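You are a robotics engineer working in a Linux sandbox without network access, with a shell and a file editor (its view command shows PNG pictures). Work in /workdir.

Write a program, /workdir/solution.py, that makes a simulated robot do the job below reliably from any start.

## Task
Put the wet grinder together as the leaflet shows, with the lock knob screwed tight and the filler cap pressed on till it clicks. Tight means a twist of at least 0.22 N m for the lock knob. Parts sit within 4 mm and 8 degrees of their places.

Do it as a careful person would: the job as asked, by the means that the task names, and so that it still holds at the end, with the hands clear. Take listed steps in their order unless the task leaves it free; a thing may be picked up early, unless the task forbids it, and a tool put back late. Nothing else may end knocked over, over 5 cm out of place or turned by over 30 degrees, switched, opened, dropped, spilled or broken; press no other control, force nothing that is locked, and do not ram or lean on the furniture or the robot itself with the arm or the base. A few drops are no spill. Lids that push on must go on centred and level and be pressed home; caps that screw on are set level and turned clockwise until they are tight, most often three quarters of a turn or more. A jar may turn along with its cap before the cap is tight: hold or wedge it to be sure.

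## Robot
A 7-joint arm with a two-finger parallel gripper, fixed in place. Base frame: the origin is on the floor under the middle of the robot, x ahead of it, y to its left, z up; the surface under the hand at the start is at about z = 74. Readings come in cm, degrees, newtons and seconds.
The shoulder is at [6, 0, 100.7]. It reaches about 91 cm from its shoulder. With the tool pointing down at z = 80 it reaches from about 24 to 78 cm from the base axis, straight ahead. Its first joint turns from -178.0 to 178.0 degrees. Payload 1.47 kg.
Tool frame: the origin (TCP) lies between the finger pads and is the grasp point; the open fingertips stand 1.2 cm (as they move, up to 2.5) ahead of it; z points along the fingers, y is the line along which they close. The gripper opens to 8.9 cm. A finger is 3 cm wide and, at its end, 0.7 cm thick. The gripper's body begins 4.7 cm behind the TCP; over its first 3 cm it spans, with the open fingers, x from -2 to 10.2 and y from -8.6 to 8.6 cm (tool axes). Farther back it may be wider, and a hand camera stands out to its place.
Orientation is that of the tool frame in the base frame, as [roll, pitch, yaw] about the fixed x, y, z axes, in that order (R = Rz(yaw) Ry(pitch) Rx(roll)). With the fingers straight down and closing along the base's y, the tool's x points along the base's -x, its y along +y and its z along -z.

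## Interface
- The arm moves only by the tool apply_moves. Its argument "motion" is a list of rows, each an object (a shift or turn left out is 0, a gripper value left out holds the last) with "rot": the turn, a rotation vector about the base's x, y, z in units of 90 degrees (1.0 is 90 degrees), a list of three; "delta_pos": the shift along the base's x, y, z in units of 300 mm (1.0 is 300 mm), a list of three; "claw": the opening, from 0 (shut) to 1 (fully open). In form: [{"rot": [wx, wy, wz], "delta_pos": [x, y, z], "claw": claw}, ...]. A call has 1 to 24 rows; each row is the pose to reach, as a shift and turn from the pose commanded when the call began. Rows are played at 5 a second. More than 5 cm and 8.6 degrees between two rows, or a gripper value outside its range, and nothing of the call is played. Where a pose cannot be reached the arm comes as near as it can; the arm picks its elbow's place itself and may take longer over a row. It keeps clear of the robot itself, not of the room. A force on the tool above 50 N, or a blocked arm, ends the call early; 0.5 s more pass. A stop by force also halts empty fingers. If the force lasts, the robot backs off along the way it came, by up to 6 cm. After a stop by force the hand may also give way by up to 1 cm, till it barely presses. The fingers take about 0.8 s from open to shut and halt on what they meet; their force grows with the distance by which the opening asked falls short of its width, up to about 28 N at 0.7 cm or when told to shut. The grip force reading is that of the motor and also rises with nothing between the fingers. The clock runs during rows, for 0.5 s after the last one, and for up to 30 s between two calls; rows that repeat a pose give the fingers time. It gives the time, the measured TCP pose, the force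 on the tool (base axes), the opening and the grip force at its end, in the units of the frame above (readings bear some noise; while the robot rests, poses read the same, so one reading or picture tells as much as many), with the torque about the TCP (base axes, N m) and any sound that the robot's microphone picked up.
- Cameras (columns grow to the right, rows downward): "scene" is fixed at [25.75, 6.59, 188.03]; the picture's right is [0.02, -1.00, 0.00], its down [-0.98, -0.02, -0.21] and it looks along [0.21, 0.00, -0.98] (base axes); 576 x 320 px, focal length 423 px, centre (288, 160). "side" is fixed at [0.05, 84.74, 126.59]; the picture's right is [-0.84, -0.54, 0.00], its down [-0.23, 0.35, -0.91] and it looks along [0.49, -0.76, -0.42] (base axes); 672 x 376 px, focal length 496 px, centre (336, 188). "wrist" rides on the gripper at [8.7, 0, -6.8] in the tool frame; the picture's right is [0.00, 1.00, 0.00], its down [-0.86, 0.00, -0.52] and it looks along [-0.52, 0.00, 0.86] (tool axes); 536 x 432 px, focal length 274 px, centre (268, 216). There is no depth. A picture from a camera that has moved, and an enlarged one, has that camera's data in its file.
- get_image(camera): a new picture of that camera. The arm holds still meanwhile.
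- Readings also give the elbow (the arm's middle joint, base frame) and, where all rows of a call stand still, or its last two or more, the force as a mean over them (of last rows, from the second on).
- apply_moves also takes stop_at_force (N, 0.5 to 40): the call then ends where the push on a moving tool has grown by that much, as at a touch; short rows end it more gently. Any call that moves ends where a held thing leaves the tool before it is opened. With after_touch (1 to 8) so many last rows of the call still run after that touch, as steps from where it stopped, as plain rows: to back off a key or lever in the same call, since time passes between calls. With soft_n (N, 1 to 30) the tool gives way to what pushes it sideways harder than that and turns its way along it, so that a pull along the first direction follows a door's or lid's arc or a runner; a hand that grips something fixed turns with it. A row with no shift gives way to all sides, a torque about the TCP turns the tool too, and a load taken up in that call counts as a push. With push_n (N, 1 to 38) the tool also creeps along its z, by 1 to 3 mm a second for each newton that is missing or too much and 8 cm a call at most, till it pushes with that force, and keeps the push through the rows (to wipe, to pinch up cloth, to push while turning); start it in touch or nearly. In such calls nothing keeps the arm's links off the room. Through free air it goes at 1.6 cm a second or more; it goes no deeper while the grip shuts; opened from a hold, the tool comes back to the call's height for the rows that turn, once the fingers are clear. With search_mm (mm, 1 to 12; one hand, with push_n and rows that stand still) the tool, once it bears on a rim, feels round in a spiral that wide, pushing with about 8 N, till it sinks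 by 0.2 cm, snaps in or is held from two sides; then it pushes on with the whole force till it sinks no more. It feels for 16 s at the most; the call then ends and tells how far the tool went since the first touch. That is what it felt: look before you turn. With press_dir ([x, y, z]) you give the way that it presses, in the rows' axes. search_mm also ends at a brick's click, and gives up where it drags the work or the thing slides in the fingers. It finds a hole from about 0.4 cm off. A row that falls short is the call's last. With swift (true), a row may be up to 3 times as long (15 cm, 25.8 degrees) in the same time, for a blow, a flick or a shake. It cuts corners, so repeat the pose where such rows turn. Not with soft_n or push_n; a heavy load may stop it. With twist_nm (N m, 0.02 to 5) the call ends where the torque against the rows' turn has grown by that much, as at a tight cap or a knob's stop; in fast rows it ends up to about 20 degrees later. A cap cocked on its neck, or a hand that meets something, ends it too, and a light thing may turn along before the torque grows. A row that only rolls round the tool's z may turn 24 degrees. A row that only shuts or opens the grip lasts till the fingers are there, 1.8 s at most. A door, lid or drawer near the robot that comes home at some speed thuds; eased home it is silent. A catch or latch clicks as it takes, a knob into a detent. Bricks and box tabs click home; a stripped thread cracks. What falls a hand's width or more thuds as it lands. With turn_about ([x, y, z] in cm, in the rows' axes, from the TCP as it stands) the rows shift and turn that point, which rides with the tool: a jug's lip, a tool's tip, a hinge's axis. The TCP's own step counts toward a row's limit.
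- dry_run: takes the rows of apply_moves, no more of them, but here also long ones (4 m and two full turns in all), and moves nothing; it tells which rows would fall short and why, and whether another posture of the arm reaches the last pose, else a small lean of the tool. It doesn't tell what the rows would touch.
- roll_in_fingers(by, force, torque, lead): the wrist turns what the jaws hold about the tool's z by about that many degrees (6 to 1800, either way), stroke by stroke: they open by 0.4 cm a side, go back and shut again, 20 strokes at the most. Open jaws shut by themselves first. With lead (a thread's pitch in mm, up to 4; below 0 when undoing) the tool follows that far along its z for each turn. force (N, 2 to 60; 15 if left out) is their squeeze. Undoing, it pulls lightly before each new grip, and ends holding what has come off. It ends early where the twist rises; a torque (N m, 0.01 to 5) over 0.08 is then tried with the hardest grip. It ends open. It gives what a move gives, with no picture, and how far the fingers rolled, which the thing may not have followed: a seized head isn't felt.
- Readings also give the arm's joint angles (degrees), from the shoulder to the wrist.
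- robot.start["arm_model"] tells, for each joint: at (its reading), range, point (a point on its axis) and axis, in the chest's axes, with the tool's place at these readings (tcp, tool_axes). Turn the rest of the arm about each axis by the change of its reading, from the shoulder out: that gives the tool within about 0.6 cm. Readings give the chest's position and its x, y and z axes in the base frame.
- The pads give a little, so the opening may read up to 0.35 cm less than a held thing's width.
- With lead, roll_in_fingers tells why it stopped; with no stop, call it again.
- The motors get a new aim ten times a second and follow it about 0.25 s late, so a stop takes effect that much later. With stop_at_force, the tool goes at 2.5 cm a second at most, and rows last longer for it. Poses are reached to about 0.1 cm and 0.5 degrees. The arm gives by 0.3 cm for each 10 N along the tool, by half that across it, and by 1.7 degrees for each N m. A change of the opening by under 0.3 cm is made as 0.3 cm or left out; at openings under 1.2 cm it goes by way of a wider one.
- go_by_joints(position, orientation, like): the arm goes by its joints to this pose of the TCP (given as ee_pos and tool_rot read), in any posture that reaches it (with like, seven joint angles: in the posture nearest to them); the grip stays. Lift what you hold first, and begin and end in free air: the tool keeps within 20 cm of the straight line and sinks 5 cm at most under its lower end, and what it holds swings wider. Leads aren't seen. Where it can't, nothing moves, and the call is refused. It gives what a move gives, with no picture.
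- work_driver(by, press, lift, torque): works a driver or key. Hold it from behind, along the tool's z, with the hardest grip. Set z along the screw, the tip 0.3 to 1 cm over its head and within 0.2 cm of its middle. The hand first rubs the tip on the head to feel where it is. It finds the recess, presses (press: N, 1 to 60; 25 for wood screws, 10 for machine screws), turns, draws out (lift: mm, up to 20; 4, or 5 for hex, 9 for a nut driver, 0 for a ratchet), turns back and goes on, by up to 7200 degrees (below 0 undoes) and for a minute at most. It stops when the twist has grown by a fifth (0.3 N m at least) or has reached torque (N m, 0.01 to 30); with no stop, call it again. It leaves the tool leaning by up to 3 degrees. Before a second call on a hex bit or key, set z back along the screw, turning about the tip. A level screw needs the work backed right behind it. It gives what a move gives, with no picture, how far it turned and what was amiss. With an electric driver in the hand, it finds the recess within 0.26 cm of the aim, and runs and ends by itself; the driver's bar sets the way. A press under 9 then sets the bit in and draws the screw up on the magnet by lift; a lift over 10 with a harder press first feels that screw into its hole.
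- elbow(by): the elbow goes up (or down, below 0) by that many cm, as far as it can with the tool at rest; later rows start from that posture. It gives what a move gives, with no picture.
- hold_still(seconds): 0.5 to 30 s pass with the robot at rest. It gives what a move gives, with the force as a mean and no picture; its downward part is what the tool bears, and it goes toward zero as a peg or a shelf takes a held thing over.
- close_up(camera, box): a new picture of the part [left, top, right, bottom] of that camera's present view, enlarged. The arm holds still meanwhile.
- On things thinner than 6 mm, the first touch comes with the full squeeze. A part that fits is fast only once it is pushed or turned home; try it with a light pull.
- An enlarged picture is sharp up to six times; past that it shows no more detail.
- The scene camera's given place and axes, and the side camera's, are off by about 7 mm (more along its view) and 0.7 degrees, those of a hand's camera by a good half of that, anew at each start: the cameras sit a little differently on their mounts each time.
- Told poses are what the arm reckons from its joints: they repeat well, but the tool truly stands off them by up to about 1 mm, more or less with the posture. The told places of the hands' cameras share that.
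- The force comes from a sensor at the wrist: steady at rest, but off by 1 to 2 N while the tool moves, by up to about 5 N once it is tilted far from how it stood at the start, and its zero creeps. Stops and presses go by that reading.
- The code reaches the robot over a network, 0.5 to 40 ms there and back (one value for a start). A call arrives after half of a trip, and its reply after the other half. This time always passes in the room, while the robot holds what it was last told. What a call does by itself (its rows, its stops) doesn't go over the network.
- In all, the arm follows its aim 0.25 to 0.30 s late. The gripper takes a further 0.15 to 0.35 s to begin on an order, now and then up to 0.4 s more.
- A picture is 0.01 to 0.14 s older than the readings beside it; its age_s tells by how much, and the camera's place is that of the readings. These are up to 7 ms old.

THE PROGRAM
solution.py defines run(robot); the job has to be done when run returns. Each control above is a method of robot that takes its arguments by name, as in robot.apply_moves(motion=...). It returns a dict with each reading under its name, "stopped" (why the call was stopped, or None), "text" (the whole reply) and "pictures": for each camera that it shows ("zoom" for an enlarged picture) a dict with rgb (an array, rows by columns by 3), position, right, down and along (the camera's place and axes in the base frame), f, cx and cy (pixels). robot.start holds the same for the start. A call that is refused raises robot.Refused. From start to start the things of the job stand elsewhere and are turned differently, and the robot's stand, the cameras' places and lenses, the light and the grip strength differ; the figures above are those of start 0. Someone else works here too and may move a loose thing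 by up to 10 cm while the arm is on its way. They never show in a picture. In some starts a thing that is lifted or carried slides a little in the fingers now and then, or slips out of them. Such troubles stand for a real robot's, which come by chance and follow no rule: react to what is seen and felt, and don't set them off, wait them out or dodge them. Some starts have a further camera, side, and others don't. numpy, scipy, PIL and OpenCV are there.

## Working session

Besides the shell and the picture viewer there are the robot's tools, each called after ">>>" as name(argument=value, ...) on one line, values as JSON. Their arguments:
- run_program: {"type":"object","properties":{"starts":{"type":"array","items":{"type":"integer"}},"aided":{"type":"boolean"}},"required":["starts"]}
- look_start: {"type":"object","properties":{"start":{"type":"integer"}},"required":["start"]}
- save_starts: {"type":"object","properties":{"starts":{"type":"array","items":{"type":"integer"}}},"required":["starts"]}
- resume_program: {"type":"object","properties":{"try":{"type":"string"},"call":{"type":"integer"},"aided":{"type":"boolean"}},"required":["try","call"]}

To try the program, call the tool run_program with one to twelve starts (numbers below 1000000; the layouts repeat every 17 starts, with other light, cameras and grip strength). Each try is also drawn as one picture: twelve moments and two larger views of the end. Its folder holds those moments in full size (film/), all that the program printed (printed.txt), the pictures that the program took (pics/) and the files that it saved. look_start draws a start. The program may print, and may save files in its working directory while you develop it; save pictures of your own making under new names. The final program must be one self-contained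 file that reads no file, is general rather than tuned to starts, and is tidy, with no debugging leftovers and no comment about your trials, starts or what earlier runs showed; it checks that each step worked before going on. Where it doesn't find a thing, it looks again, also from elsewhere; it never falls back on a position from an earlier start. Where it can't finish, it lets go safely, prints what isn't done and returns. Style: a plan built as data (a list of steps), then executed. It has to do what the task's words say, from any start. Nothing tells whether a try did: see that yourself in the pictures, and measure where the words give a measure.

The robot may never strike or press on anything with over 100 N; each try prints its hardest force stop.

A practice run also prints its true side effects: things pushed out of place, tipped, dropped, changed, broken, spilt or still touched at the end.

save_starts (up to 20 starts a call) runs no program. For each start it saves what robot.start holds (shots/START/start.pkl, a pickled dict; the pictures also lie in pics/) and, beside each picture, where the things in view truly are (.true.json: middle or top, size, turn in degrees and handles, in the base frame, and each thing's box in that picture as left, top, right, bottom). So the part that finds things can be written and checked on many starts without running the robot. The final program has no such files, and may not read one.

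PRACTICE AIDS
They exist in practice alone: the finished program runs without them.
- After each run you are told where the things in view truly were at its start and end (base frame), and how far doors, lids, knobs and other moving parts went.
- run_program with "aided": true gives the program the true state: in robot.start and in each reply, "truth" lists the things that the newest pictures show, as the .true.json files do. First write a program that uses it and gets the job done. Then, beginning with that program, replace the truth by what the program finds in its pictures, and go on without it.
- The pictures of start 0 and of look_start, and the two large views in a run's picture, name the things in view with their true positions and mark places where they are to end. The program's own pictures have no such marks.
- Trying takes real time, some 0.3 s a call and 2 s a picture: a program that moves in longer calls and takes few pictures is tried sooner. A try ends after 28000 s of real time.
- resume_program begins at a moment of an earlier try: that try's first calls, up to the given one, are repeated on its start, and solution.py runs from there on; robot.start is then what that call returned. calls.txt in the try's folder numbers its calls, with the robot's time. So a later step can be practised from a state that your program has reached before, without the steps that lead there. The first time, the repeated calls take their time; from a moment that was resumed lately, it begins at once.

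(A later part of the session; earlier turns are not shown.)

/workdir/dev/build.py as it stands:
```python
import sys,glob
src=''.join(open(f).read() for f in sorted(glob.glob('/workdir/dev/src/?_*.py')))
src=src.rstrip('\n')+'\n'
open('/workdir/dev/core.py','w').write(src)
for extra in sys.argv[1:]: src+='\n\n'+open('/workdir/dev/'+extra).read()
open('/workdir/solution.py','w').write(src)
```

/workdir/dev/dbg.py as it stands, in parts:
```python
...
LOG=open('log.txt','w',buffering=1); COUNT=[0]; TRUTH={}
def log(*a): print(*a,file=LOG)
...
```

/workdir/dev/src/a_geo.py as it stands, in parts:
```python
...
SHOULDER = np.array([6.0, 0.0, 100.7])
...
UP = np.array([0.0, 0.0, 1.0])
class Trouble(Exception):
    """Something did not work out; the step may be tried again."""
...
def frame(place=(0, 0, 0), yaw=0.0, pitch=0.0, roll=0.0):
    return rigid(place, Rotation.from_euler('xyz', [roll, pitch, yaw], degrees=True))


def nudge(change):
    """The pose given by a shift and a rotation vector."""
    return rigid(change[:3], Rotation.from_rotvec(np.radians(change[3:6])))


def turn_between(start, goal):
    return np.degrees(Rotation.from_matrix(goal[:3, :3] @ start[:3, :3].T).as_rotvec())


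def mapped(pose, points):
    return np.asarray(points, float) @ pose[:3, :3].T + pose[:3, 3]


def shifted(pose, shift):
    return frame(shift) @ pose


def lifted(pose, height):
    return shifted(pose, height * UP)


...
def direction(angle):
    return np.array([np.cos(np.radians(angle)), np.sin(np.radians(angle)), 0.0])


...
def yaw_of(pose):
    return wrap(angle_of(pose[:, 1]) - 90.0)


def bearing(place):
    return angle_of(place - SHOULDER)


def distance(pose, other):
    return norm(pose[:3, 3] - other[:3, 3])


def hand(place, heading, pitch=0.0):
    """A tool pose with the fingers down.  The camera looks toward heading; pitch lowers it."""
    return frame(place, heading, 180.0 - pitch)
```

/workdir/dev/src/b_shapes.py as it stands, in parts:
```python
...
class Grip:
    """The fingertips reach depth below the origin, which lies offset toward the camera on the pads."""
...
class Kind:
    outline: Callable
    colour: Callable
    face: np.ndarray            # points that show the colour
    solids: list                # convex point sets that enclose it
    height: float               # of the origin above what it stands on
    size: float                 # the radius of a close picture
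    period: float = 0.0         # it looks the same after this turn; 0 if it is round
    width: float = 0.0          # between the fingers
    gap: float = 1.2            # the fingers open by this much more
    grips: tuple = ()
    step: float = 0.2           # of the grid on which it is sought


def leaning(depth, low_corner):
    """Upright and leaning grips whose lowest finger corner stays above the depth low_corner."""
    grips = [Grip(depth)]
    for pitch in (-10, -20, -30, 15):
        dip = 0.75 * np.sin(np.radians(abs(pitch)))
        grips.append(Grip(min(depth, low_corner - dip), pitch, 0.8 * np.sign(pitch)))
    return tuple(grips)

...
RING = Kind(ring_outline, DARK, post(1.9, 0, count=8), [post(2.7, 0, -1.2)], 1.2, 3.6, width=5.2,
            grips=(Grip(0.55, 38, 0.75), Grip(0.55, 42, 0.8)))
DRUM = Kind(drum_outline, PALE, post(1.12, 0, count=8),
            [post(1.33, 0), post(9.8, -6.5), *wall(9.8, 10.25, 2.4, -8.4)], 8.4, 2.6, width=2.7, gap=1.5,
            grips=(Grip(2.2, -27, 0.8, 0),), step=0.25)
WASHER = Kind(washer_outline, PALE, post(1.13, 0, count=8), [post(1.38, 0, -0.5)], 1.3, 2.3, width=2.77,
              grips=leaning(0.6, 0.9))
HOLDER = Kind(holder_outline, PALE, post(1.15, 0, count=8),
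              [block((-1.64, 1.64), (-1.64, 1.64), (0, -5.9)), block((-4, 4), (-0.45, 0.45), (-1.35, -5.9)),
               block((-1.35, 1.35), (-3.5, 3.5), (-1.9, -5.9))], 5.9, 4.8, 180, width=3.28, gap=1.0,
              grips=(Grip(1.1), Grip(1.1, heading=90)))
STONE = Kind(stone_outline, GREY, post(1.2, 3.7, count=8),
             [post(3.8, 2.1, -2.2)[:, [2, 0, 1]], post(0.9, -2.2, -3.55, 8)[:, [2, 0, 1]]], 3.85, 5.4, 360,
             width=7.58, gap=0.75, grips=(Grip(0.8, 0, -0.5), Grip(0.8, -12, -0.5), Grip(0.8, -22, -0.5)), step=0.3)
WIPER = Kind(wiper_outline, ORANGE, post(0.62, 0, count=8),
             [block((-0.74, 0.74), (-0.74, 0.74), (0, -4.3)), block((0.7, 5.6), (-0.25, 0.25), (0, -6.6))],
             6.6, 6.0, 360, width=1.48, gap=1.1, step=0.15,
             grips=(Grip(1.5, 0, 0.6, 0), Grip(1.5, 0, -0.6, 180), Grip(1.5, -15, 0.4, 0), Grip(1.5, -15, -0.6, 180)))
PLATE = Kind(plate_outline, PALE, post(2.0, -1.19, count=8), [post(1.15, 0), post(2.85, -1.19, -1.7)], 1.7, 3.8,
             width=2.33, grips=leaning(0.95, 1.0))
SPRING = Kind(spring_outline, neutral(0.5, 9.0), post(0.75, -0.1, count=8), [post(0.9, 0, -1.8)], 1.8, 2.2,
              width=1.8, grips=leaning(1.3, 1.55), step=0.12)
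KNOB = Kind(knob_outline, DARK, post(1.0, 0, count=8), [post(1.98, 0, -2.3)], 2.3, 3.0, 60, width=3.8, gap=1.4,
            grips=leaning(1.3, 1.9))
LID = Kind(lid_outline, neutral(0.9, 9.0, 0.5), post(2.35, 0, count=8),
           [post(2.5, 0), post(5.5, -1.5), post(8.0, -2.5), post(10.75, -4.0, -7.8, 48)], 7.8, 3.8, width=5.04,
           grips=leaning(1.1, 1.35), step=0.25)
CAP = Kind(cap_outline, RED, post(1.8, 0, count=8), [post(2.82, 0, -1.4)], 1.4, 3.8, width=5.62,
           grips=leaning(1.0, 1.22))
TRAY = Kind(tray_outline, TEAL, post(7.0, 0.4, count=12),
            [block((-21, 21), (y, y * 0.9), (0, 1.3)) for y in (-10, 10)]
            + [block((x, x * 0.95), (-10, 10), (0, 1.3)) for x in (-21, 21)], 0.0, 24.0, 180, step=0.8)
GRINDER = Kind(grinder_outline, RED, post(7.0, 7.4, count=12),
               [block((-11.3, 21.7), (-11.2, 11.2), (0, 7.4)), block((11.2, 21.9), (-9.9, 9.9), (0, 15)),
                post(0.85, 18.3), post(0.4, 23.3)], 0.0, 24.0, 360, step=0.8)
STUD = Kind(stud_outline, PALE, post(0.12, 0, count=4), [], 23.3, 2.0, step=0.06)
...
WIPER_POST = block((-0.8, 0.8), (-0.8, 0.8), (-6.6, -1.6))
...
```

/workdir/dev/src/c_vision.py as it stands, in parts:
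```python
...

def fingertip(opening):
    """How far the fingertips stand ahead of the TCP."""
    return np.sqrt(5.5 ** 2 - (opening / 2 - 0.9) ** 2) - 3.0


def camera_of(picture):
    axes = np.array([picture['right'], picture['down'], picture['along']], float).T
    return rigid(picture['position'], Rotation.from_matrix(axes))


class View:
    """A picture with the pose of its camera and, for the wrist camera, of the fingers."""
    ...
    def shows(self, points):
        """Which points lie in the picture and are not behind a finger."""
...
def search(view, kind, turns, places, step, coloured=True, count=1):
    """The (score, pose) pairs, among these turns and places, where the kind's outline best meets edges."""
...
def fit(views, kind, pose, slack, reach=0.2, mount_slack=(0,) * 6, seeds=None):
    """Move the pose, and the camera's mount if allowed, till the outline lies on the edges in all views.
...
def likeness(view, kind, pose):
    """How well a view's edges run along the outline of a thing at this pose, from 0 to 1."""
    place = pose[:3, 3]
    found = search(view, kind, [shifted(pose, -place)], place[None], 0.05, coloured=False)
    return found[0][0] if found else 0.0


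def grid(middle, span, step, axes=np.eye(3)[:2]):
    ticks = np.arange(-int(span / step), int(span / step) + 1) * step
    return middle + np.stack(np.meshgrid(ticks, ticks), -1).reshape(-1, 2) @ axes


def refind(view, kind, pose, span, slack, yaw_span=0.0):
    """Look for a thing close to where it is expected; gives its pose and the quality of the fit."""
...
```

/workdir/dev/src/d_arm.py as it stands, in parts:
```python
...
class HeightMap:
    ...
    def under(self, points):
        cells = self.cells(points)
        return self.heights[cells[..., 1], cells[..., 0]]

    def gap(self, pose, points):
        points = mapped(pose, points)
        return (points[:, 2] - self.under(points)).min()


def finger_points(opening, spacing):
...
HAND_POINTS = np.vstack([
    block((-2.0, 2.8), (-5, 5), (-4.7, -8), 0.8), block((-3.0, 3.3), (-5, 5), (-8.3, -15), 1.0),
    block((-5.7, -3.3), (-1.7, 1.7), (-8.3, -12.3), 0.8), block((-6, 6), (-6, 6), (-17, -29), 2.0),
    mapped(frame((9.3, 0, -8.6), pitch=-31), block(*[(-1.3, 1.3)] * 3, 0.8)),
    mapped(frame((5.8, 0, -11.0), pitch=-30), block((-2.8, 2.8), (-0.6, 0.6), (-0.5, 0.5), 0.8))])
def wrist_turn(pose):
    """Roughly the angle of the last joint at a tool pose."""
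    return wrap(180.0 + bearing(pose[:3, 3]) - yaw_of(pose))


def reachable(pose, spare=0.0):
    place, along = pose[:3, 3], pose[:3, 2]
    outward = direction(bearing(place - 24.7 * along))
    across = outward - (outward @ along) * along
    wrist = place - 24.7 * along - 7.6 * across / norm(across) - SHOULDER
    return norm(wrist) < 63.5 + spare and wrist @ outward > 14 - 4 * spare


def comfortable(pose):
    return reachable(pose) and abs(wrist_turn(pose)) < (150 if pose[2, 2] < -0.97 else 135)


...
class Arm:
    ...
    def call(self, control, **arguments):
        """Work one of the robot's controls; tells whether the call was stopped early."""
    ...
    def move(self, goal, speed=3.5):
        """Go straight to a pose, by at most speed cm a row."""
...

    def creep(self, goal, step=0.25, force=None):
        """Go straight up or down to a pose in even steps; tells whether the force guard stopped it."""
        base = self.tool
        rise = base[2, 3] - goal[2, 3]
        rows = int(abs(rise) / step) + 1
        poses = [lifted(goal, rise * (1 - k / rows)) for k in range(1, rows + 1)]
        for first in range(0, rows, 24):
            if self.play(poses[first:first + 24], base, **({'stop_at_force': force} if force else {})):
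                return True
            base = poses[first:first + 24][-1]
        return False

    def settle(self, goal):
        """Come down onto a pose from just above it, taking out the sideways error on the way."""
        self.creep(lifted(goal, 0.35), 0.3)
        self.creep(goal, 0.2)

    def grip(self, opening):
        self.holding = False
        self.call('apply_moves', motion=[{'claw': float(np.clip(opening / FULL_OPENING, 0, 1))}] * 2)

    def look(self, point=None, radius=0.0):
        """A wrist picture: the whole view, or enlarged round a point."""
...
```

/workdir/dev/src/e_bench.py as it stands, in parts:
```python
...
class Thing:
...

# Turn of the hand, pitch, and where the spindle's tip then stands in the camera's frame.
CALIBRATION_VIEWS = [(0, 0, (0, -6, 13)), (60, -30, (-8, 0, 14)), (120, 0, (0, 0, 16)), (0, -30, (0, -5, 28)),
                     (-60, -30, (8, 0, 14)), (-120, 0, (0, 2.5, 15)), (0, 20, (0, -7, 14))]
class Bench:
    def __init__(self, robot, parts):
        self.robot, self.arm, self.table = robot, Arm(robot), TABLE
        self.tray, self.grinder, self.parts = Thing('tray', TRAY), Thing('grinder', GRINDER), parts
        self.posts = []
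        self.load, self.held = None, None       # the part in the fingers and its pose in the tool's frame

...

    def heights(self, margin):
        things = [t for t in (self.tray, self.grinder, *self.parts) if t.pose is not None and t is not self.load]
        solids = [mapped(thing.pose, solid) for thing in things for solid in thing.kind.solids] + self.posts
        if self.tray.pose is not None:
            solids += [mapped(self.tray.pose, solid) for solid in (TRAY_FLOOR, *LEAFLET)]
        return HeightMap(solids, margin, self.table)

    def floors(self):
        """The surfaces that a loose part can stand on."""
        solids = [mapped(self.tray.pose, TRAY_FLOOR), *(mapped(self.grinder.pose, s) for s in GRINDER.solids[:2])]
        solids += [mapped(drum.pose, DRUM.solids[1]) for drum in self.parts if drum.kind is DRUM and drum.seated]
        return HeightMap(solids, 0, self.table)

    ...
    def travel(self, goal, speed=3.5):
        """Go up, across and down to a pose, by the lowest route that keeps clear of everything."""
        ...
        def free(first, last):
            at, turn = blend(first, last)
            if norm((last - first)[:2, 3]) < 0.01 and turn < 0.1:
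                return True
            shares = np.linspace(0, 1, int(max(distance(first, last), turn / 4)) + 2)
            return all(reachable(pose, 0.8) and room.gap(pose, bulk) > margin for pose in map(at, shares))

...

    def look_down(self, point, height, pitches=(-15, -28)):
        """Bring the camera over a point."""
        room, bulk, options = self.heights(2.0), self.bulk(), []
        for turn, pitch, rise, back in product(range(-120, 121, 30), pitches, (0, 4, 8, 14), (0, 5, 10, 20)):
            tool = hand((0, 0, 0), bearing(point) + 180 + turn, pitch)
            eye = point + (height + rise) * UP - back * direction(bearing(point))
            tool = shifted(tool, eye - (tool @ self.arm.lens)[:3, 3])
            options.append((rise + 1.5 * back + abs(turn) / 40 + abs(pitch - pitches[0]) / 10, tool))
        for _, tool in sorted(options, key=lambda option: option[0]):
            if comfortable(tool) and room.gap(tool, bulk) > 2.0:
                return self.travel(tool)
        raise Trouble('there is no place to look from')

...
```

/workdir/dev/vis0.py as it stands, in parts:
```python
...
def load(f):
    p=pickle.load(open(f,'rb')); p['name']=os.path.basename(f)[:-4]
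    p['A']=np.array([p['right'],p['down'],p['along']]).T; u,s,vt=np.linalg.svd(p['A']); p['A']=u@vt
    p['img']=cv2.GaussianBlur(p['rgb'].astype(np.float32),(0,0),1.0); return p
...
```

```bash
cd /workdir/dev/src; python - <<'E'
s=open('b_shapes.py').read()
s=s.replace("grips=(Grip(2.2, -27, 0.8, 0),)","grips=(Grip(4.14, -27, -0.08),)")
s=s.replace('''    step: float = 0.2           # of the grid on which it is sought
''','''    step: float = 0.2           # of the grid on which it is sought

    def tool(self, grip):
        """The pose of the tool in the part's frame."""
        return hand(-grip.depth * UP, grip.heading, grip.pitch) @ frame((-grip.offset, 0, -fingertip(self.width)))

    def alike(self):
        """The turns that leave it looking the same."""
        return [frame(yaw=a) for a in np.arange(0, 360, self.period or 15)]
''')
open('b_shapes.py','w').write(s)
s=open('c_vision.py').read()
a=s.index("def fingertip"); b=s.index("def camera_of"); ft=s[a:b]; s=s[:a]+s[b:]
open('c_vision.py','w').write(s)
s=open('a_geo.py').read(); s+=ft; open('a_geo.py','w').write(s)

s=open('e_bench.py').read()
a=s.index("    def look_down(")
s=s[:a]+'''    def sighting(self, point, tool, sight):
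        """The tool pose, turned like this one, from which a point stands at sight in the camera's frame."""
        return shifted(tool, point - mapped(tool @ self.arm.lens, sight))

    def look_down(self, point, height, facing=None):
        """Bring the camera over a point, if possible with the picture's top or bottom toward facing."""
        room, bulk, options = self.heights(2.0), self.bulk(), []
        easy = bearing(point) + 180
        headings = [(abs(turn) / 40, easy + turn) for turn in range(-120, 121, 30)]
        headings += [] if facing is None else [(-6, facing), (-6, facing + 180)]
        for (cost, heading), pitch, rise, back in product(headings, (-18, -28), (0, 4, 8, 14), (0, 5, 10, 20)):
            eye = point + (height + rise) * UP - back * direction(bearing(point))
            options.append((cost + rise + 1.5 * back - pitch / 10, self.sighting(eye, hand(eye, heading, pitch), 0 * UP)))
        for _, tool in sorted(options, key=lambda option: option[0]):
            if comfortable(tool) and room.gap(tool, bulk) > 2.0:
                return self.travel(tool)
        raise Trouble('there is no place to look from')

    # Finding things.

    def candidates(self, view, kind, around, span):
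        """The likeliest (merit, pose) pairs for a thing of this kind in a view."""
        places, found = grid(around, span, kind.step), []
        places[:, 2] = kind.height + (self.table if kind in LARGE else self.floors().under(places))
        turns = [frame(yaw=a) for a in np.arange(0, kind.period or 1, 4 if kind in LARGE else 8)]
        slack = (1, 1, 0.01, 0, 0, 5 * bool(kind.period)) if kind in LARGE else STANDING
        for _, pose in search(view, kind, turns, places, kind.step, count=4):
            for start in [pose, pose @ frame(yaw=180)] if kind is STONE else [pose]:
                fitted, quality, _ = fit([view], kind, start, slack, 1.5 * kind.step)
                found.append((quality * likeness(view, kind, fitted), fitted))
        return found

    def identify(self, view, things, around, span):
        """Give each of these things the best free match that the view has; gives those that got none."""
        offers = [(merit, pose, kind) for kind in dict.fromkeys(thing.kind for thing in things)
                  for merit, pose in self.candidates(view, kind, around, span) if merit > 0.2]
        missing = list(things)
        for _, pose, kind in sorted(offers, key=lambda offer: -offer[0]):
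            taken = [part.pose for part in self.parts if part.pose is not None and part not in missing]
            taken += [place for other, place in self.mistaken if other is kind]
            thing = next((thing for thing in missing if thing.kind is kind), None)
            if thing and (kind in (TRAY, GRINDER) or all(distance(pose, other) > 1.8 for other in taken)):
                thing.pose = pose
                missing.remove(thing)
        return missing

    def find(self, things, lookouts):
        """Look down from one place after another till all these things are found."""
        for point, height, radius, facing in lookouts:
            self.look_down(point, height, facing)
            things = self.identify(self.arm.look(point, radius), things, point, 1.3 * radius)
            if not things:
                return
        raise Trouble('not found: ' + ', '.join(thing.name for thing in things))

    def survey(self):
        """Take up an easy posture, find everything, and learn how the camera sits on the hand."""
        view = View(self.robot.get_image(camera='scene')['pictures']['scene'])
        foot = SHOULDER * (1, 1, 0) + self.table * UP
        shown = [offer for kind in (GRINDER, TRAY) for offer in sorted(
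            self.candidates(view, kind, foot, 75), key=lambda offer: -offer[0])[:1] if offer[0] > 0.1]
        angle = bearing(shown[0][1][:3, 3]) if shown else 0.0
        self.arm.unwind(hand(SHOULDER + 36 * direction(angle) + 16 * UP, angle + 180, -15))
        large = [self.tray, self.grinder] + [part for part in self.parts if part.kind in LARGE]
        self.find(large, [(foot + 44 * direction(angle + a), 50, 45, None) for a in (0, 25, -20, 50)])
        if self.tray.pose[:3, 0] @ direction(bearing(self.tray.place)) < 0:
            self.tray.pose = self.tray.pose @ frame(yaw=180)
        self.calibrate()
        self.find([part for part in self.parts if part not in large], self.lookouts())
        self.posts = [mapped(part.pose, WIPER_POST) for part in self.parts if part.kind is WIPER]

    def lookouts(self):
        """Places from which to look for a small part: over the tray, then round about it."""
        spots = [(-9, 0), (10, 0), (0, -18), (-14, 14), (12, 14), (-16, -12), (12, -14)]
        return [(self.tray.place, 34, 19, yaw_of(self.tray.pose) + 90)] + [
            (mapped(self.tray.pose, (x, y, 0)), 27, 20, None) for x, y in spots]

    def calibrate(self):
        """Look at the spindle's tip from all sides: that tells its place and the camera's mount."""
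        arm = self.arm
        for _ in range(3):
            tip, views, seeds = self.grinder.pose @ frame(STUD.height * UP), [], []
            for turn, pitch, sight in CALIBRATION_VIEWS:
                tool = hand(0 * UP, bearing(tip[:3, 3]) + 180 + turn, pitch)
                tools = [self.sighting(tip[:3, 3], tool, np.multiply(sight, near)) for near in (1, 0.92, 0.84)]
                for tool in list(filter(comfortable, tools))[:1]:
                    self.travel(tool)
                    view = arm.look(tip[:3, 3], STUD.size)
                    seed, quality = refind(view, STUD, tip, 1.2, (0.3, 0.3, 0.1, 0, 0, 0))
                    if quality > 0.6:
                        views, seeds = views + [view], seeds + [seed]
            if len(views) >= 5:
                tip, quality, mount = fit(views, STUD, tip, (1, 1, 1, 0, 0, 0), 0.15, (0.4,) * 3 + (0.5,) * 3, seeds)
                if quality > 0.4:
                    arm.mount, self.table = arm.mount @ mount, tip[2, 3] - STUD.height
                    self.spindle.pose, self.grinder.pose = tip, tip @ frame(-STUD.height * UP)
                    return
            self.find([self.grinder], [(self.grinder.place, 45, 30, None)])
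        raise Trouble('the spindle could not be measured')

    def track(self, view, around):
        """Notice loose parts that are no longer where they were; gives those not found again."""
        astray = []
        for part in self.parts:
            if not part.seated and part.pose is not None and view.shows(part.place[None])[0]:
                pose, quality = refind(view, part.kind, part.pose, 0.5, STANDING)
                if quality * likeness(view, part.kind, pose) < 0.12:
                    astray.append(part)
        return self.identify(view, astray, around, 22) if astray else []

    def locate(self, part):
        """Measure a loose part from straight above; gives the close picture of it."""
        for _ in range(6):
            above = part.place
            self.look_down(above, 19)
            if part in self.track(self.arm.look(), above):
                self.find([part], [(above, 36, 28, None)] + self.lookouts())
            if norm(part.place - above) > 2.5:
                continue
            view = self.arm.look(part.place, part.kind.size)
            starts = [part.pose, part.pose @ frame(yaw=180)] if part.kind is STONE else [part.pose]
            fits = [refind(view, part.kind, start, 0.8, STANDING, 6) for start in starts]
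            pose, quality = max(fits, key=lambda found: found[1] * likeness(view, part.kind, found[0]))
            if quality > 0.55:
                part.pose = pose
                return view
            self.mistaken.append((part.kind, part.pose))
            self.find([part], self.lookouts())
        raise Trouble('it could not be measured')


'''
s=s.replace("        self.posts = []\n","        self.spindle = Thing('spindle', STUD)\n        self.posts, self.mistaken = [], []\n")
s=s.replace("# Turn of the hand, pitch","LARGE = (TRAY, GRINDER, DRUM, LID)\nSTANDING = (0.5, 0.5, 0.3, 0, 0, 4)     # the slack of a part that stands upright\n\n# Turn of the hand, pitch")
s=s.replace("(0, -30, (0, -5, 28))","(0, -35, (0, -8, 26))")
open('e_bench.py','w').write(s)

s=open('d_arm.py').read()
s=s.replace('''    def creep(self''','''    def unwind(self, goal):
        """Go to a pose in free air with the elbow up and the wrist untwisted."""
        self.call('go_by_joints', position=goal[:3, 3].tolist(),
                  orientation=Rotation.from_matrix(goal[:3, :3]).as_euler('xyz', degrees=True).tolist(),
                  like=[float(bearing(goal[:3, 3])), 0, 0, 100, 0, 85, float(wrist_turn(goal))])
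        if distance(self.tool, goal) > 1.2:
            raise Trouble('the arm fell short of its aim')

    def creep(self''')
s=s.replace('''    def grip(self''','''    def feel(self, force):
        """Push down, feeling round for the way in."""
        self.call('apply_moves', motion=[{}] * 2, push_n=force, search_mm=3, press_dir=[0, 0, -1])

    def roll(self, angle, step, sink=0.0, **options):
        """Turn about the upright, clockwise below 0; tells whether the turn was stopped."""
        rows = int(abs(angle) / step) + 1
        return self.call('apply_moves', **options, motion=[
            {'rot': [0, 0, angle / 90 * k / rows], 'delta_pos': [0, 0, -sink / 30 * k / rows]}
            for k in range(1, rows + 1)])

    def grip(self''')
open('d_arm.py','w').write(s)
E
cat > f_work.py <<'E'
# ---------------------------------------------------------------- the plan

@dataclass(frozen=True)
class Step:
    part: str
    kind: Kind
    guide: str                  # the thing from which the seat is measured
    seats: tuple                # poses of the part in the guide's frame; any free one will do
    entry: float                # the part first meets the others this far above its seat
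    home: str = 'lower'         # how it is brought home


def on_axis(height, yaw=0.0):
    return (frame(height * UP, yaw),)


def either_side(angle, radius, height):
    return tuple(frame(yaw=a) @ frame((radius, 0, height)) for a in (angle, angle + 180))


PLAN = [
    Step('drive ring', RING, 'spindle', on_axis(-14.7), 15.9),
    Step('drum', DRUM, 'spindle', on_axis(-6.3), 14.7),
    Step('nylon washer', WASHER, 'spindle', on_axis(-5.8), 6.3),
    Step('roller holder', HOLDER, 'spindle', on_axis(-4.9, 2.0), 10.8),
    Step('first stone', STONE, 'roller holder', either_side(90, 5.75, -4.1), 6.2),
    Step('second stone', STONE, 'roller holder', either_side(90, 5.75, -4.1), 6.2),
    Step('first wiper', WIPER, 'roller holder', either_side(0, 3.6, -1.0), 3.9),
    Step('second wiper', WIPER, 'roller holder', either_side(0, 3.6, -1.0), 3.9),
    Step('pressure plate', PLATE, 'spindle', on_axis(-3.2), 4.9),
    Step('spring', SPRING, 'spindle', on_axis(-1.4), 3.2),
    Step('lock knob', KNOB, 'spindle', on_axis(1.66), 0.7, 'screw'),
    Step('lid', LID, 'lock knob', on_axis(2.35), 1.5),
    Step('filler cap', CAP, 'lid', on_axis(0.3), 1.1, 'snap'),
]

TIGHT = 0.32            # N m
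THREAD_LEAD = 0.125
IN_HAND = (0.3, 0.3, 0.3, 3, 3, 2)


# ---------------------------------------------------------------- doing a step

class Fitter:
    def __init__(self, robot):
        self.things = {step.part: Thing(step.part, step.kind) for step in PLAN}
        self.bench = Bench(robot, list(self.things.values()))
        self.arm, self.things['spindle'] = self.bench.arm, self.bench.spindle
        self.as_seen = None     # how the camera saw the held part when the fingers had just shut

    def next_part(self, step):
        """Of two like parts, the one nearer the grinder goes first, while its choice of seats is free."""
        part = self.things[step.part]
        twin = min((other for other in self.bench.parts if other.kind is part.kind and not other.seated),
                   key=lambda other: distance(other.pose, self.bench.grinder.pose))
        part.pose, twin.pose = twin.pose, part.pose
        return part

    def choose(self, step, part):
        """The handiest grip: the turn by which the part is taken, the tool in its frame, and its seat."""
        bench, kind, guide = self.bench, step.kind, self.things[step.guide].pose
        tight, roomy = bench.heights(0.15, part), bench.heights(0.5, part)
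        fingers = np.vstack([finger_points(kind.width + more, 0.35) for more in (0, kind.gap)])

        def cost(tool, rise):
            if not (comfortable(tool) and reachable(lifted(tool, rise))):
                return np.inf
            if tight.gap(tool, fingers) < 0.05 or roomy.gap(tool, HAND_POINTS) < 0.2:
                return np.inf
            return abs(wrist_turn(tool)) / 100 + 1.5 * (roomy.gap(tool, fingers) < 0.05)

        seats = [seat for seat in step.seats if not any(
            other.seated and other.kind is kind and distance(other.pose, guide @ seat) < 2 for other in bench.parts)]
        seats, options = [seat @ turn for seat in seats for turn in kind.alike()], []
        for grip in kind.grips:
            tool = kind.tool(grip)
            taking, turn = min(((cost(part.pose @ turn @ tool, grip.depth + 3.5), turn) for turn in kind.alike()),
                               key=lambda option: option[0])
            placing, seat = min(((cost(guide @ seat @ tool, step.entry + 2.5), seat) for seat in seats),
                                key=lambda option: option[0])
            options.append((taking + placing + abs(grip.pitch) / 5, turn, grip, seat))
        total, *choice = min(options, key=lambda option: option[0])
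        if total == np.inf:
            raise Trouble('there is no room to grip it')
        return choice

    def pick(self, part, grip, top_view):
        bench, arm, kind, tool = self.bench, self.arm, part.kind, part.kind.tool(grip)
        above = grip.depth + (3.8 if kind is STONE else 0.0)
        arm.grip(kind.width + kind.gap)
        bench.travel(lifted(part.pose @ tool, above + 3.0))
        pose, quality, _ = fit([top_view, arm.look(part.place, kind.size)], kind, part.pose, STANDING, 0.25)
        if quality < 0.45 or distance(pose, part.pose) > 0.6:
            raise Trouble('it is not where it was')
        part.pose, goal = pose, pose @ tool
        arm.creep(lifted(goal, above + 1.2), 0.6)
        arm.settle(lifted(goal, above + 0.4))
        if arm.creep(goal, 0.3, force=5) and distance(arm.tool, goal) > 0.3:
            raise Trouble('the fingers met something on the way down')
        arm.grip(0)
        if abs(arm.opening - kind.width) > 0.35:
            raise Trouble('the fingers did not close on it')
        off = inv(arm.tool) @ goal
        bench.load, arm.holding = part, True
        bench.held = nudge([off[0, 3], 0, off[2, 3], 0, turn_between(np.eye(4), off)[1], 0]) @ inv(tool)
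        self.as_seen = self.see_held(bench.held)

    def see_held(self, expected, span=0.0):
        """Where the camera sees the held part in the tool's frame, or None."""
        arm, kind = self.arm, self.bench.load.kind
        tool = arm.tool
        pose = tool @ expected
        view = arm.look(pose[:3, 3], kind.size + span)
        fits = [fit([view], kind, pose, IN_HAND, 0.12)[:2]]
        if span:
            turns = [tool @ frame(pitch=a) @ expected for a in range(-18, 19, 3)]
            places = grid(pose[:3, 3], span, 0.08, tool[:3, [0, 2]].T)
            for _, start in search(view, kind, [shifted(t, -t[:3, 3]) for t in turns], places, 0.1, coloured=False):
                fits.append(fit([view], kind, start, IN_HAND, 0.12)[:2])
        merits = [quality * likeness(view, kind, pose) for pose, quality in fits]
        pose, quality = fits[-1] if merits[-1] > 1.2 * merits[0] else fits[0]
        return inv(tool) @ pose if quality > 0.4 else None

    def check_hold(self):
        """Allow for any slide of the part between the fingers."""
        bench = self.bench
        before = bench.held if self.as_seen is None else self.as_seen
        now = self.see_held(before, 1.2)
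        if now is not None and (distance(now, before) > 0.1 or norm(turn_between(before, now)) > 2.5):
            bench.held, self.as_seen = now @ inv(before) @ bench.held, now

    def sight(self, guide, tool):
        """Measure the guide afresh, with the hand turned as it will be at the seat."""
        bench, room, bulk = self.bench, self.bench.heights(2.0), self.bench.bulk()
        for far in range(13, 32):
            lookout = bench.sighting(guide.place, tool, (0, -0.44 * far, 0.9 * far))
            if comfortable(lookout) and room.gap(lookout, bulk) > 2.0:
                bench.travel(lookout)
                pose, quality = refind(self.arm.look(guide.place, guide.kind.size), guide.kind, guide.pose,
                                       0.6, (0.3, 0.3, 0.01, 0, 0, 4 * (guide.kind is HOLDER)), 6)
                if quality < 0.5:
                    raise Trouble(f'the {guide.name} is not where it was')
                guide.pose = pose
                return

    def lower(self, goal):
        """Go down till the part is home, feeling for the way where it catches."""
        arm = self.arm
        for _ in range(4):
            arm.creep(lifted(goal, -0.1), 0.2, force=4)
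            if arm.tool[2, 3] - goal[2, 3] > 0.2:
                arm.feel(9)
            if arm.tool[2, 3] - goal[2, 3] < 0.2:
                return True
            goal = lifted(arm.tool, goal[2, 3] - arm.tool[2, 3])
        return False

    def screw(self, goal):
        """Set the knob on the thread and turn it, stroke by stroke, till it is tight."""
        arm, knob = self.arm, self.bench.load
        arm.creep(lifted(goal, -0.2), 0.12, force=3)
        if arm.tool[2, 3] - goal[2, 3] > 0.25:
            return False
        place = (goal @ self.bench.held)[:3, 3]
        self.release(knob, goal @ self.bench.held)
        grip = frame(place, bearing(place) + 180 + 122) @ KNOB.tool(KNOB.grips[0])
        arm.move(lifted(grip, 3.0))
        arm.creep(lifted(grip, 0.8), 0.5)
        arm.settle(grip)
        for _ in range(16):
            arm.grip(0)
            stopped = arm.roll(-245, 15.5, THREAD_LEAD * 245 / 360, twist_nm=TIGHT)
            arm.grip(KNOB.width + KNOB.gap)
            if stopped:
                knob.pose = lifted(knob.pose, -0.8)
                return True
            arm.roll(245, 20)
        raise Trouble('the knob does not get tight')

    def snap(self, goal):
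        """Press the cap till it clicks."""
        self.arm.sounds = ''
        self.arm.creep(lifted(goal, -0.6), 0.12, force=12)
        return 'snap' in self.arm.sounds

    def release(self, part, pose):
        self.arm.grip(part.kind.width + part.kind.gap)
        self.bench.load, part.pose = None, pose
        self.withdraw(3.0)

    def withdraw(self, height):
        if self.arm.creep(lifted(self.arm.tool, height), 0.5, force=8):
            raise Trouble('the fingers caught on something')

    def inspect(self, part):
        pose, quality = refind(self.arm.look(part.place, part.kind.size + 0.5), part.kind, part.pose,
                               0.5, (0.1, 0.1, 0.4, 1, 1, 4), 30 if part.kind is KNOB else 3)
        if quality < 0.4 or distance(pose, part.pose) > 0.35:
            raise Trouble('it does not sit in its place')
        part.seated = True

    def install(self, step):
        bench, arm, guide = self.bench, self.arm, self.things[step.guide]
        part = self.next_part(step)
        top_view = bench.locate(part)
        turn, grip, seat = self.choose(step, part)
        part.pose = part.pose @ turn
        self.pick(part, grip, top_view)
        speed = 2.0 if step.kind in (DRUM, STONE, LID) else 3.0
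        arm.move(lifted(arm.tool, 2.5), 0.6)
        if step.kind not in (DRUM, LID):
            self.sight(guide, guide.pose @ seat @ inv(bench.held))
        for _ in range(3):
            bench.travel(lifted(guide.pose @ seat @ inv(bench.held), step.entry + 2.5), speed)
            self.check_hold()
            goal = guide.pose @ seat @ inv(bench.held)
            arm.move(lifted(goal, step.entry + 1.3), 1.0)
            arm.settle(lifted(goal, step.entry + 0.4))
            if getattr(self, step.home)(goal):
                break
            arm.creep(lifted(arm.tool, goal[2, 3] + step.entry + 2.5 - arm.tool[2, 3]), 0.4)
        else:
            raise Trouble('it does not go on')
        if bench.load:
            self.release(part, guide.pose @ seat)
        arm.move(lifted(arm.tool, grip.depth + 2.0 + 3.8 * (step.kind is STONE)))
        self.inspect(part)


E
python - <<'E'
s=open('e_bench.py').read()
s=s.replace("""    def heights(self, margin):
        things = [t for t in (self.tray, self.grinder, *self.parts) if t.pose is not None and t is not self.load]
""","""    def heights(self, margin, without=None):
        things = [thing for thing in (self.tray, self.grinder, *self.parts)
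                  if thing.pose is not None and thing not in (self.load, without)]
""")
open('e_bench.py','w').write(s)
E
cat > g_run.py <<'E'
def run(robot):
    fitter = Fitter(robot)
    fitter.bench.survey()
    for step in PLAN:
        for attempt in range(3):
            try:
                fitter.install(step)
                break
            except Trouble as trouble:
                print(f'{step.part}: {trouble}')
                if fitter.bench.load or 'not where' not in str(trouble): return
        else: return
    print('done')
E
cd /workdir; cat >> dev/dbg.py <<'E'
def traced(cls,name):
    f=getattr(cls,name)
    def g(self,*a,**k):
        log('>',name,*[getattr(x,'part',None) or getattr(x,'name','') for x in a if isinstance(x,(Step,Thing))],'calls',NCALL[0],'views',COUNT[0])
        try: r=f(self,*a,**k)
        except Trouble as e: log('!',name,e); raise
        if name=='choose': log('  chose',yaw_of(r[0]).round(),r[1],yaw_of(r[2]).round())
        if name in('pick','check_hold'):
            b=self.bench
            log('  HELD',b.load.name,name,b.held[:3,3],'seen-held',None if self.as_seen is None else ((self.as_seen-b.held)[:3,3],turn_between(b.held,self.as_seen)))
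        if name=='see_held' and r is not None and len(a)>1: log('  SLIDE',self.bench.load.name,(r-a[0])[:3,3],turn_between(a[0],r))
        if name=='calibrate': log('  mount',self.arm.mount[:3,3],turn_between(np.eye(4),self.arm.mount),self.spindle.place)
        return r
    setattr(cls,name,g)
for n in 'install choose pick check_hold see_held sight lower screw snap release inspect'.split(): traced(Fitter,n)
for n in 'survey calibrate locate find'.split(): traced(Bench,n)
_run=run
def run(robot):
    try: _run(robot)
    except Exception: traceback.print_exc(file=LOG); print(traceback.format_exc()[-400:])
E
python dev/build.py dbg.py; cd dev; python -c "import core"
```

```text
(no output)
```

>>> run_program(starts=[0])

```text
start 0: the program ran to its end; ended at 196 s after 63 calls; force stops 0; side effects: none; picture: runs/030_start0/film.png
truly, at the start (base frame, cm): wet grinder middle [49.3, 10.5, 85.6], turned -87.0 degrees; drive ring middle [60.3, -9.5, 75.0], turned -91.0 degrees; grinder drum middle [39.8, 37.6, 79.4], turned -88.0 degrees; nylon washer middle [60.2, -21.0, 75.4], turned -91.0 degrees; roller holder middle [51.3, -10.9, 77.3], turned -91.0 degrees; roller stone middle [36.3, -9.6, 78.2], turned -91.0 degrees; batter wiper middle [43.3, -10.0, 77.7], turned 179.0 degrees; roller stone middle [36.2, -18.9, 78.2], turned -91.0 degrees; batter wiper middle [43.2, -18.0, 77.7], turned 179.0 degrees; pressure plate middle [51.7, -20.1, 75.2], turned -91.0 degrees; steel spring middle [59.8, -15.8, 75.3], turned -91.0 degrees; drum lid middle [63.5, 37.2, 77.9], turned -94.0 degrees; lock knob middle [67.8, -10.1, 75.5], turned -91.0 degrees; filler cap middle [67.4, -19.6, 75.1], turned -91.0 degrees; teal tray middle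 [51.3, -14.9, 76.7], turned -91.0 degrees
truly, at the end (base frame, cm): wet grinder middle [48.8, 10.5, 85.6], turned -86.0 degrees; drive ring middle [43.8, 10.2, 82.1], turned 1.0 degrees; grinder drum middle [39.8, 37.6, 79.4], turned -88.0 degrees; nylon washer middle [60.2, -21.0, 75.4], turned -91.0 degrees; roller holder middle [51.3, -10.9, 77.3], turned -91.0 degrees; roller stone middle [36.3, -9.6, 78.2], turned -91.0 degrees; batter wiper middle [43.3, -10.0, 77.7], turned 179.0 degrees; roller stone middle [36.2, -18.9, 78.2], turned -91.0 degrees; batter wiper middle [43.2, -18.0, 77.7], turned 179.0 degrees; pressure plate middle [51.7, -20.1, 75.2], turned -91.0 degrees; steel spring middle [59.8, -15.8, 75.3], turned -91.0 degrees; drum lid middle [63.5, 37.2, 77.9], turned -94.0 degrees; lock knob middle [67.8, -10.1, 75.5], turned -91.0 degrees; filler cap middle [67.4, -19.6, 75.1], turned -91.0 degrees; teal tray middle [51.3, -14.9, 76.7], turned -91.0 degrees
drive ring: it slipped out of the fingers
```

```bash
cd /workdir; sed -n '/> install/,$p' runs/030_start0/log.txt | cut -c1-260; grep mount runs/030_start0/log.txt; tail -8 runs/030_start0/calls.txt | cut -c1-200
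```

```text
> install drive ring calls 16 views 13
> locate drive ring calls 16 views 13
   77.8 apply 10  [54.45, -8.44, 85.68] [-179.9, -17.9, -9.7] F [-0.3, 0.1, -0.2] M [-0.02, -0.07, -0.01] w 8.89 0.1 J [-27   7  -5] 
   fit RING [14] [60.43 -9.51 75.99] y-0.0 t0.0 d [ 0.   -0.    0.21] q0.93
   fit WASHER [14] [ 60.28 -21.03  75.58] y0.0 t0.0 d [0.01 0.   0.01] q1.00
   fit HOLDER [14] [ 51.46 -10.87  80.38] y-0.8 t0.0 d [-0.04  0.02 -0.03] q0.99
   fit PLATE [14] [ 51.92 -19.93  76.36] y-0.0 t0.0 d [0.02 0.04 0.09] q0.90
   fit SPRING [14] [ 59.83 -15.87  75.98] y-0.0 t0.0 d [-0.01 -0.05 -0.1 ] q0.71
   fit KNOB [14] [ 68.21 -10.09  76.59] y-0.5 t0.0 d [-0.04 -0.03  0.04] q0.72
   fit CAP [14] [ 67.51 -19.61  75.68] y0.0 t0.0 d [-0.03  0.02  0.05] q1.00
   fit RING [15] [60.43 -9.49 75.78] y0.0 t0.0 d [ 0.    0.02 -0.  ] q0.96
> choose drive ring drive ring calls 17 views 15
  chose 135.0 Grip(depth=0.55, pitch=38, offset=0.75, heading=0.0) 15.0
> pick drive ring calls 17 views 15
   79.7 apply 2  [54.44, -8.45, 85.69] [-179.9, -18.0, -9.7] F [-0.3, 0.2, -0.1] M [-0.03, -0.06, -0.01] w 6.41 0.1 J [-27   7  -5] mean force: [-0.27, 0.16, -0.2]
   84.1 apply 19  [60.96, -10.06, 83.99] [179.8, 37.9, -45.1] F [-0.4, 0.5, 0.0] M [-0.06, -0.05, 0.0] w 6.41 0.1 J [-18  30  21] 
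   85.4 apply 4  [60.95, -10.02, 81.03] [-179.8, 38.2, -44.8] F [-0.4, 0.4, -0.1] M [-0.05, -0.04, 0.0] w 6.41 0.1 J [-18  30  20] 
   fit RING [15, 16] [60.42 -9.48 75.61] y135.0 t0.0 d [-0.01  0.01 -0.17] q0.97
   86.8 apply 4  [60.97, -10.05, 79.02] [179.8, 37.8, -45.1] F [-0.3, 0.6, 0.1] M [-0.07, -0.04, 0.02] w 6.41 0.2 J [-18  30  19] 
   87.7 apply 2  [60.98, -10.02, 78.56] [-179.7, 38.2, -44.8] F [-0.3, 0.4, 0.0] M [-0.04, -0.03, 0.01] w 6.41 0.0 J [-18  30  19] 
   88.7 apply 2  [61.01, -10.03, 78.27] [179.8, 37.8, -45.1] F [-0.5, 0.5, 0.0] M [-0.06, -0.06, 0.0] w 6.41 0.0 J [-18  30  19] 
   90.0 apply 4 {'stop_at_force': 5} [60.95, -9.99, 77.23] [-179.7, 38.1, -44.8] F [-0.3, 0.4, 0.1] M [-0.06, -0.05, 0.01] w 6.41 0.1 J [-17  30  18] 
   92.1 apply 2  [60.94, -10.03, 77.24] [-179.8, 38.1, -44.9] F [-0.3, 0.6, 0.2] M [-0.08, -0.05, 0.02] w 5.33 27.4 J [-17  30  19] mean force: [-0.27, 0.45, 0.19]
> see_held calls 25 views 16
   fit RING [17] [60.43 -9.46 75.61] y135.0 t0.4 d [0.03 0.03 0.  ] q0.90
  HELD drive ring pick [0.41 0.   1.75] seen-held (array([-0.01, -0.04,  0.  ]), array([ 0.13, -0.29, -0.1 ]))
   94.3 apply 8  [60.93, -10.04, 79.73] [-179.8, 38.1, -44.8] F [-0.3, 0.4, -0.5] M [-0.04, -0.03, 0.0] w 5.33 28.7 J [-17  30  19] 
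> sight spindle calls 26 views 17
   95.6 apply 4  [60.93, -9.97, 85.75] [-179.8, 38.2, -44.9] F [-0.3, 0.3, -0.5] M [-0.03, -0.02, 0.0] w 5.33 27.7 J [-17  29  22] 
   99.4 apply 16  [42.46, 9.54, 106.75] [179.7, 38.0, 17.7] F [-0.3, 0.4, -0.4] M [-0.04, -0.03, 0.04] w 5.33 28.0 J [-10   0  -4] 
   fit STUD [18] [44.43 10.28 97.34] y-177.0 t0.0 d [ 0.03  0.02 -0.  ] q0.91
   100.8 apply 4  [45.24, 10.49, 102.66] [-179.7, 38.1, 18.0] F [-0.3, 0.3, -0.3] M [-0.03, -0.04, 0.05] w 5.33 28.2 J [-10   1  -4] 
> check_hold calls 29 views 18
> see_held calls 29 views 18
   fit RING [19] [ 44.46  10.19 101.02] y-162.2 t0.3 d [-0.04 -0.11 -0.01] q0.96
   fit RING [19] [ 44.42  10.18 101.01] y-162.2 t0.4 d [ 0.24 -0.02  0.02] q0.94
  SLIDE drive ring [-0.05  0.09  0.05] [-0.14  0.03  0.11]
  HELD drive ring check_hold [0.36 0.09 1.81] seen-held (array([-0.01, -0.04,  0.  ]), array([ 0.13, -0.29, -0.1 ]))
   102.5 apply 4  [45.13, 10.57, 101.55] [-179.7, 38.1, 18.5] F [-0.3, 0.2, -0.2] M [-0.02, -0.04, 0.03] w 5.33 27.8 J [-9  0 -5] 
   103.6 apply 3  [45.23, 10.67, 100.84] [-179.8, 38.2, 18.1] F [-0.2, 0.3, -0.2] M [-0.04, -0.04, 0.03] w 5.33 27.5 J [-9  1 -4] 
   104.5 apply 2  [45.17, 10.66, 100.69] [-179.8, 38.1, 18.1] F [-0.3, 0.4, -0.3] M [-0.05, -0.04, 0.05] w 5.33 27.3 J [-9  1 -4] 
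> lower calls 32 views 19
   109.9 apply 24 {'stop_at_force': 4} [45.15, 10.63, 95.89] [-179.8, 38.2, 18.1] F [-0.1, 0.3, -0.1] M [-0.03, -0.03, 0.04] w 5.33 27.6 J [-9  1 -4] 
   115.2 apply 24 {'stop_at_force': 4} [45.13, 10.53, 91.07] [-179.8, 38.2, 18.1] F [-0.2, 0.4, -0.2] M [-0.04, -0.03, 0.04] w 5.33 27.4 J [-9  1 -4] 
   119.1 apply 24 {'stop_at_force': 4} [45.14, 10.57, 88.08] [-179.8, 38.1, 18.1] F [-2.0, -0.2, 3.3] M [0.05, -0.44, 0.01] w 5.33 27.7 J [-8  1 -4] stopped in row 17: the force on the tool changed by as much as was asked; the commanded pose now lies on the ro
   134.2 apply 2 {'push_n': 9, 'search_mm': 3, 'press_dir': [0, 0, -1]} [45.3, 10.66, 86.53] [179.0, 30.0, 18.2] F [-0.5, 0.2, 0.3] M [-0.03, -0.08, 0.03] w 5.15 23.1 J [-8  0 -3] mean force: [-0.55, 0.1, 7.22] the tool went since the first touch: [0.18, 0.12,
   135.0 apply 12 {'stop_at_force': 4} [45.31, 10.67, 86.5] [179.0, 29.9, 18.1] F [-2.0, 0.1, 0.3] M [-0.03, -0.14, 0.04] w 5.15 23.1 J [-8  0 -3] stopped in row 1: the force on the tool changed by as much as was asked; the commanded pose now lies on the row's
   152.3 apply 2 {'push_n': 9, 'search_mm': 3, 'press_dir': [0, 0, -1]} [45.49, 10.83, 86.15] [177.0, 27.6, 14.9] F [-11.7, -3.5, 18.0] M [0.21, -1.03, -0.02] w 5.11 24.4 J [-7  0  0] mean force: [-0.87, 0.22, 7.28] the tool went since the first touch: [0.21, 
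   152.9 apply 10 {'stop_at_force': 4} [45.47, 10.88, 86.05] [177.0, 27.2, 14.9] F [-1.2, -0.4, 4.3] M [0.1, -0.47, -0.01] w 5.11 22.2 J [-7  0  0] stopped in row 1: the force on the tool changed by as much as was asked; the commanded pose now lies on the row'
   170.1 apply 2 {'push_n': 9, 'search_mm': 3, 'press_dir': [0, 0, -1]} [46.12, 10.84, 85.91] [177.9, 26.2, 12.9] F [0.4, -2.4, 5.1] M [0.27, -0.05, -0.08] w 1.69 28.2 J [-7  1  1] mean force: [0.4, 0.55, 7.45] the tool went since the first touch: [0.6, -0.02,
   170.8 apply 9 {'stop_at_force': 4} [46.13, 10.85, 85.91] [177.8, 26.2, 13.1] F [2.4, -0.8, -1.5] M [0.28, -0.16, -0.01] w 1.69 27.9 J [-7  1  1] stopped in row 1: the force on the tool changed by as much as was asked; the commanded pose now lies on the row'
   187.7 apply 2 {'push_n': 9, 'search_mm': 3, 'press_dir': [0, 0, -1]} [45.98, 10.85, 86.7] [177.8, 30.1, 13.4] F [-1.5, -2.7, 6.0] M [1.35, -2.73, 0.55] w 1.69 27.7 J [-6  1  1] mean force: [-0.22, 0.15, 7.41] the tool went since the first touch: [-0.14, -0.
   193.1 apply 24  [45.47, 10.69, 95.19] [177.3, 35.0, 12.2] F [3.2, 1.1, -22.8] M [0.53, -0.3, 0.07] w 0.79 27.2 J [-6  0  2] 
   195.8 apply 16  [45.6, 10.75, 100.77] [176.2, 35.2, 11.5] F [-0.4, 0.3, 0.0] M [-0.04, -0.04, 0.03] w 0.0 21.5 J [-5  0  2] stopped in row 13: the held thing left the tool; the commanded pose is now the measured one
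! install it slipped out of the fingers
  mount [ 0.2  -0.05  0.05] [ 0.18 -0.13 -0.32] [44.4  10.25 97.34]
56 135.0 s apply_moves
57 152.3 s apply_moves
58 152.9 s apply_moves
59 170.1 s apply_moves
60 170.8 s apply_moves
61 187.7 s apply_moves
62 193.1 s apply_moves
63 195.8 s apply_moves
```

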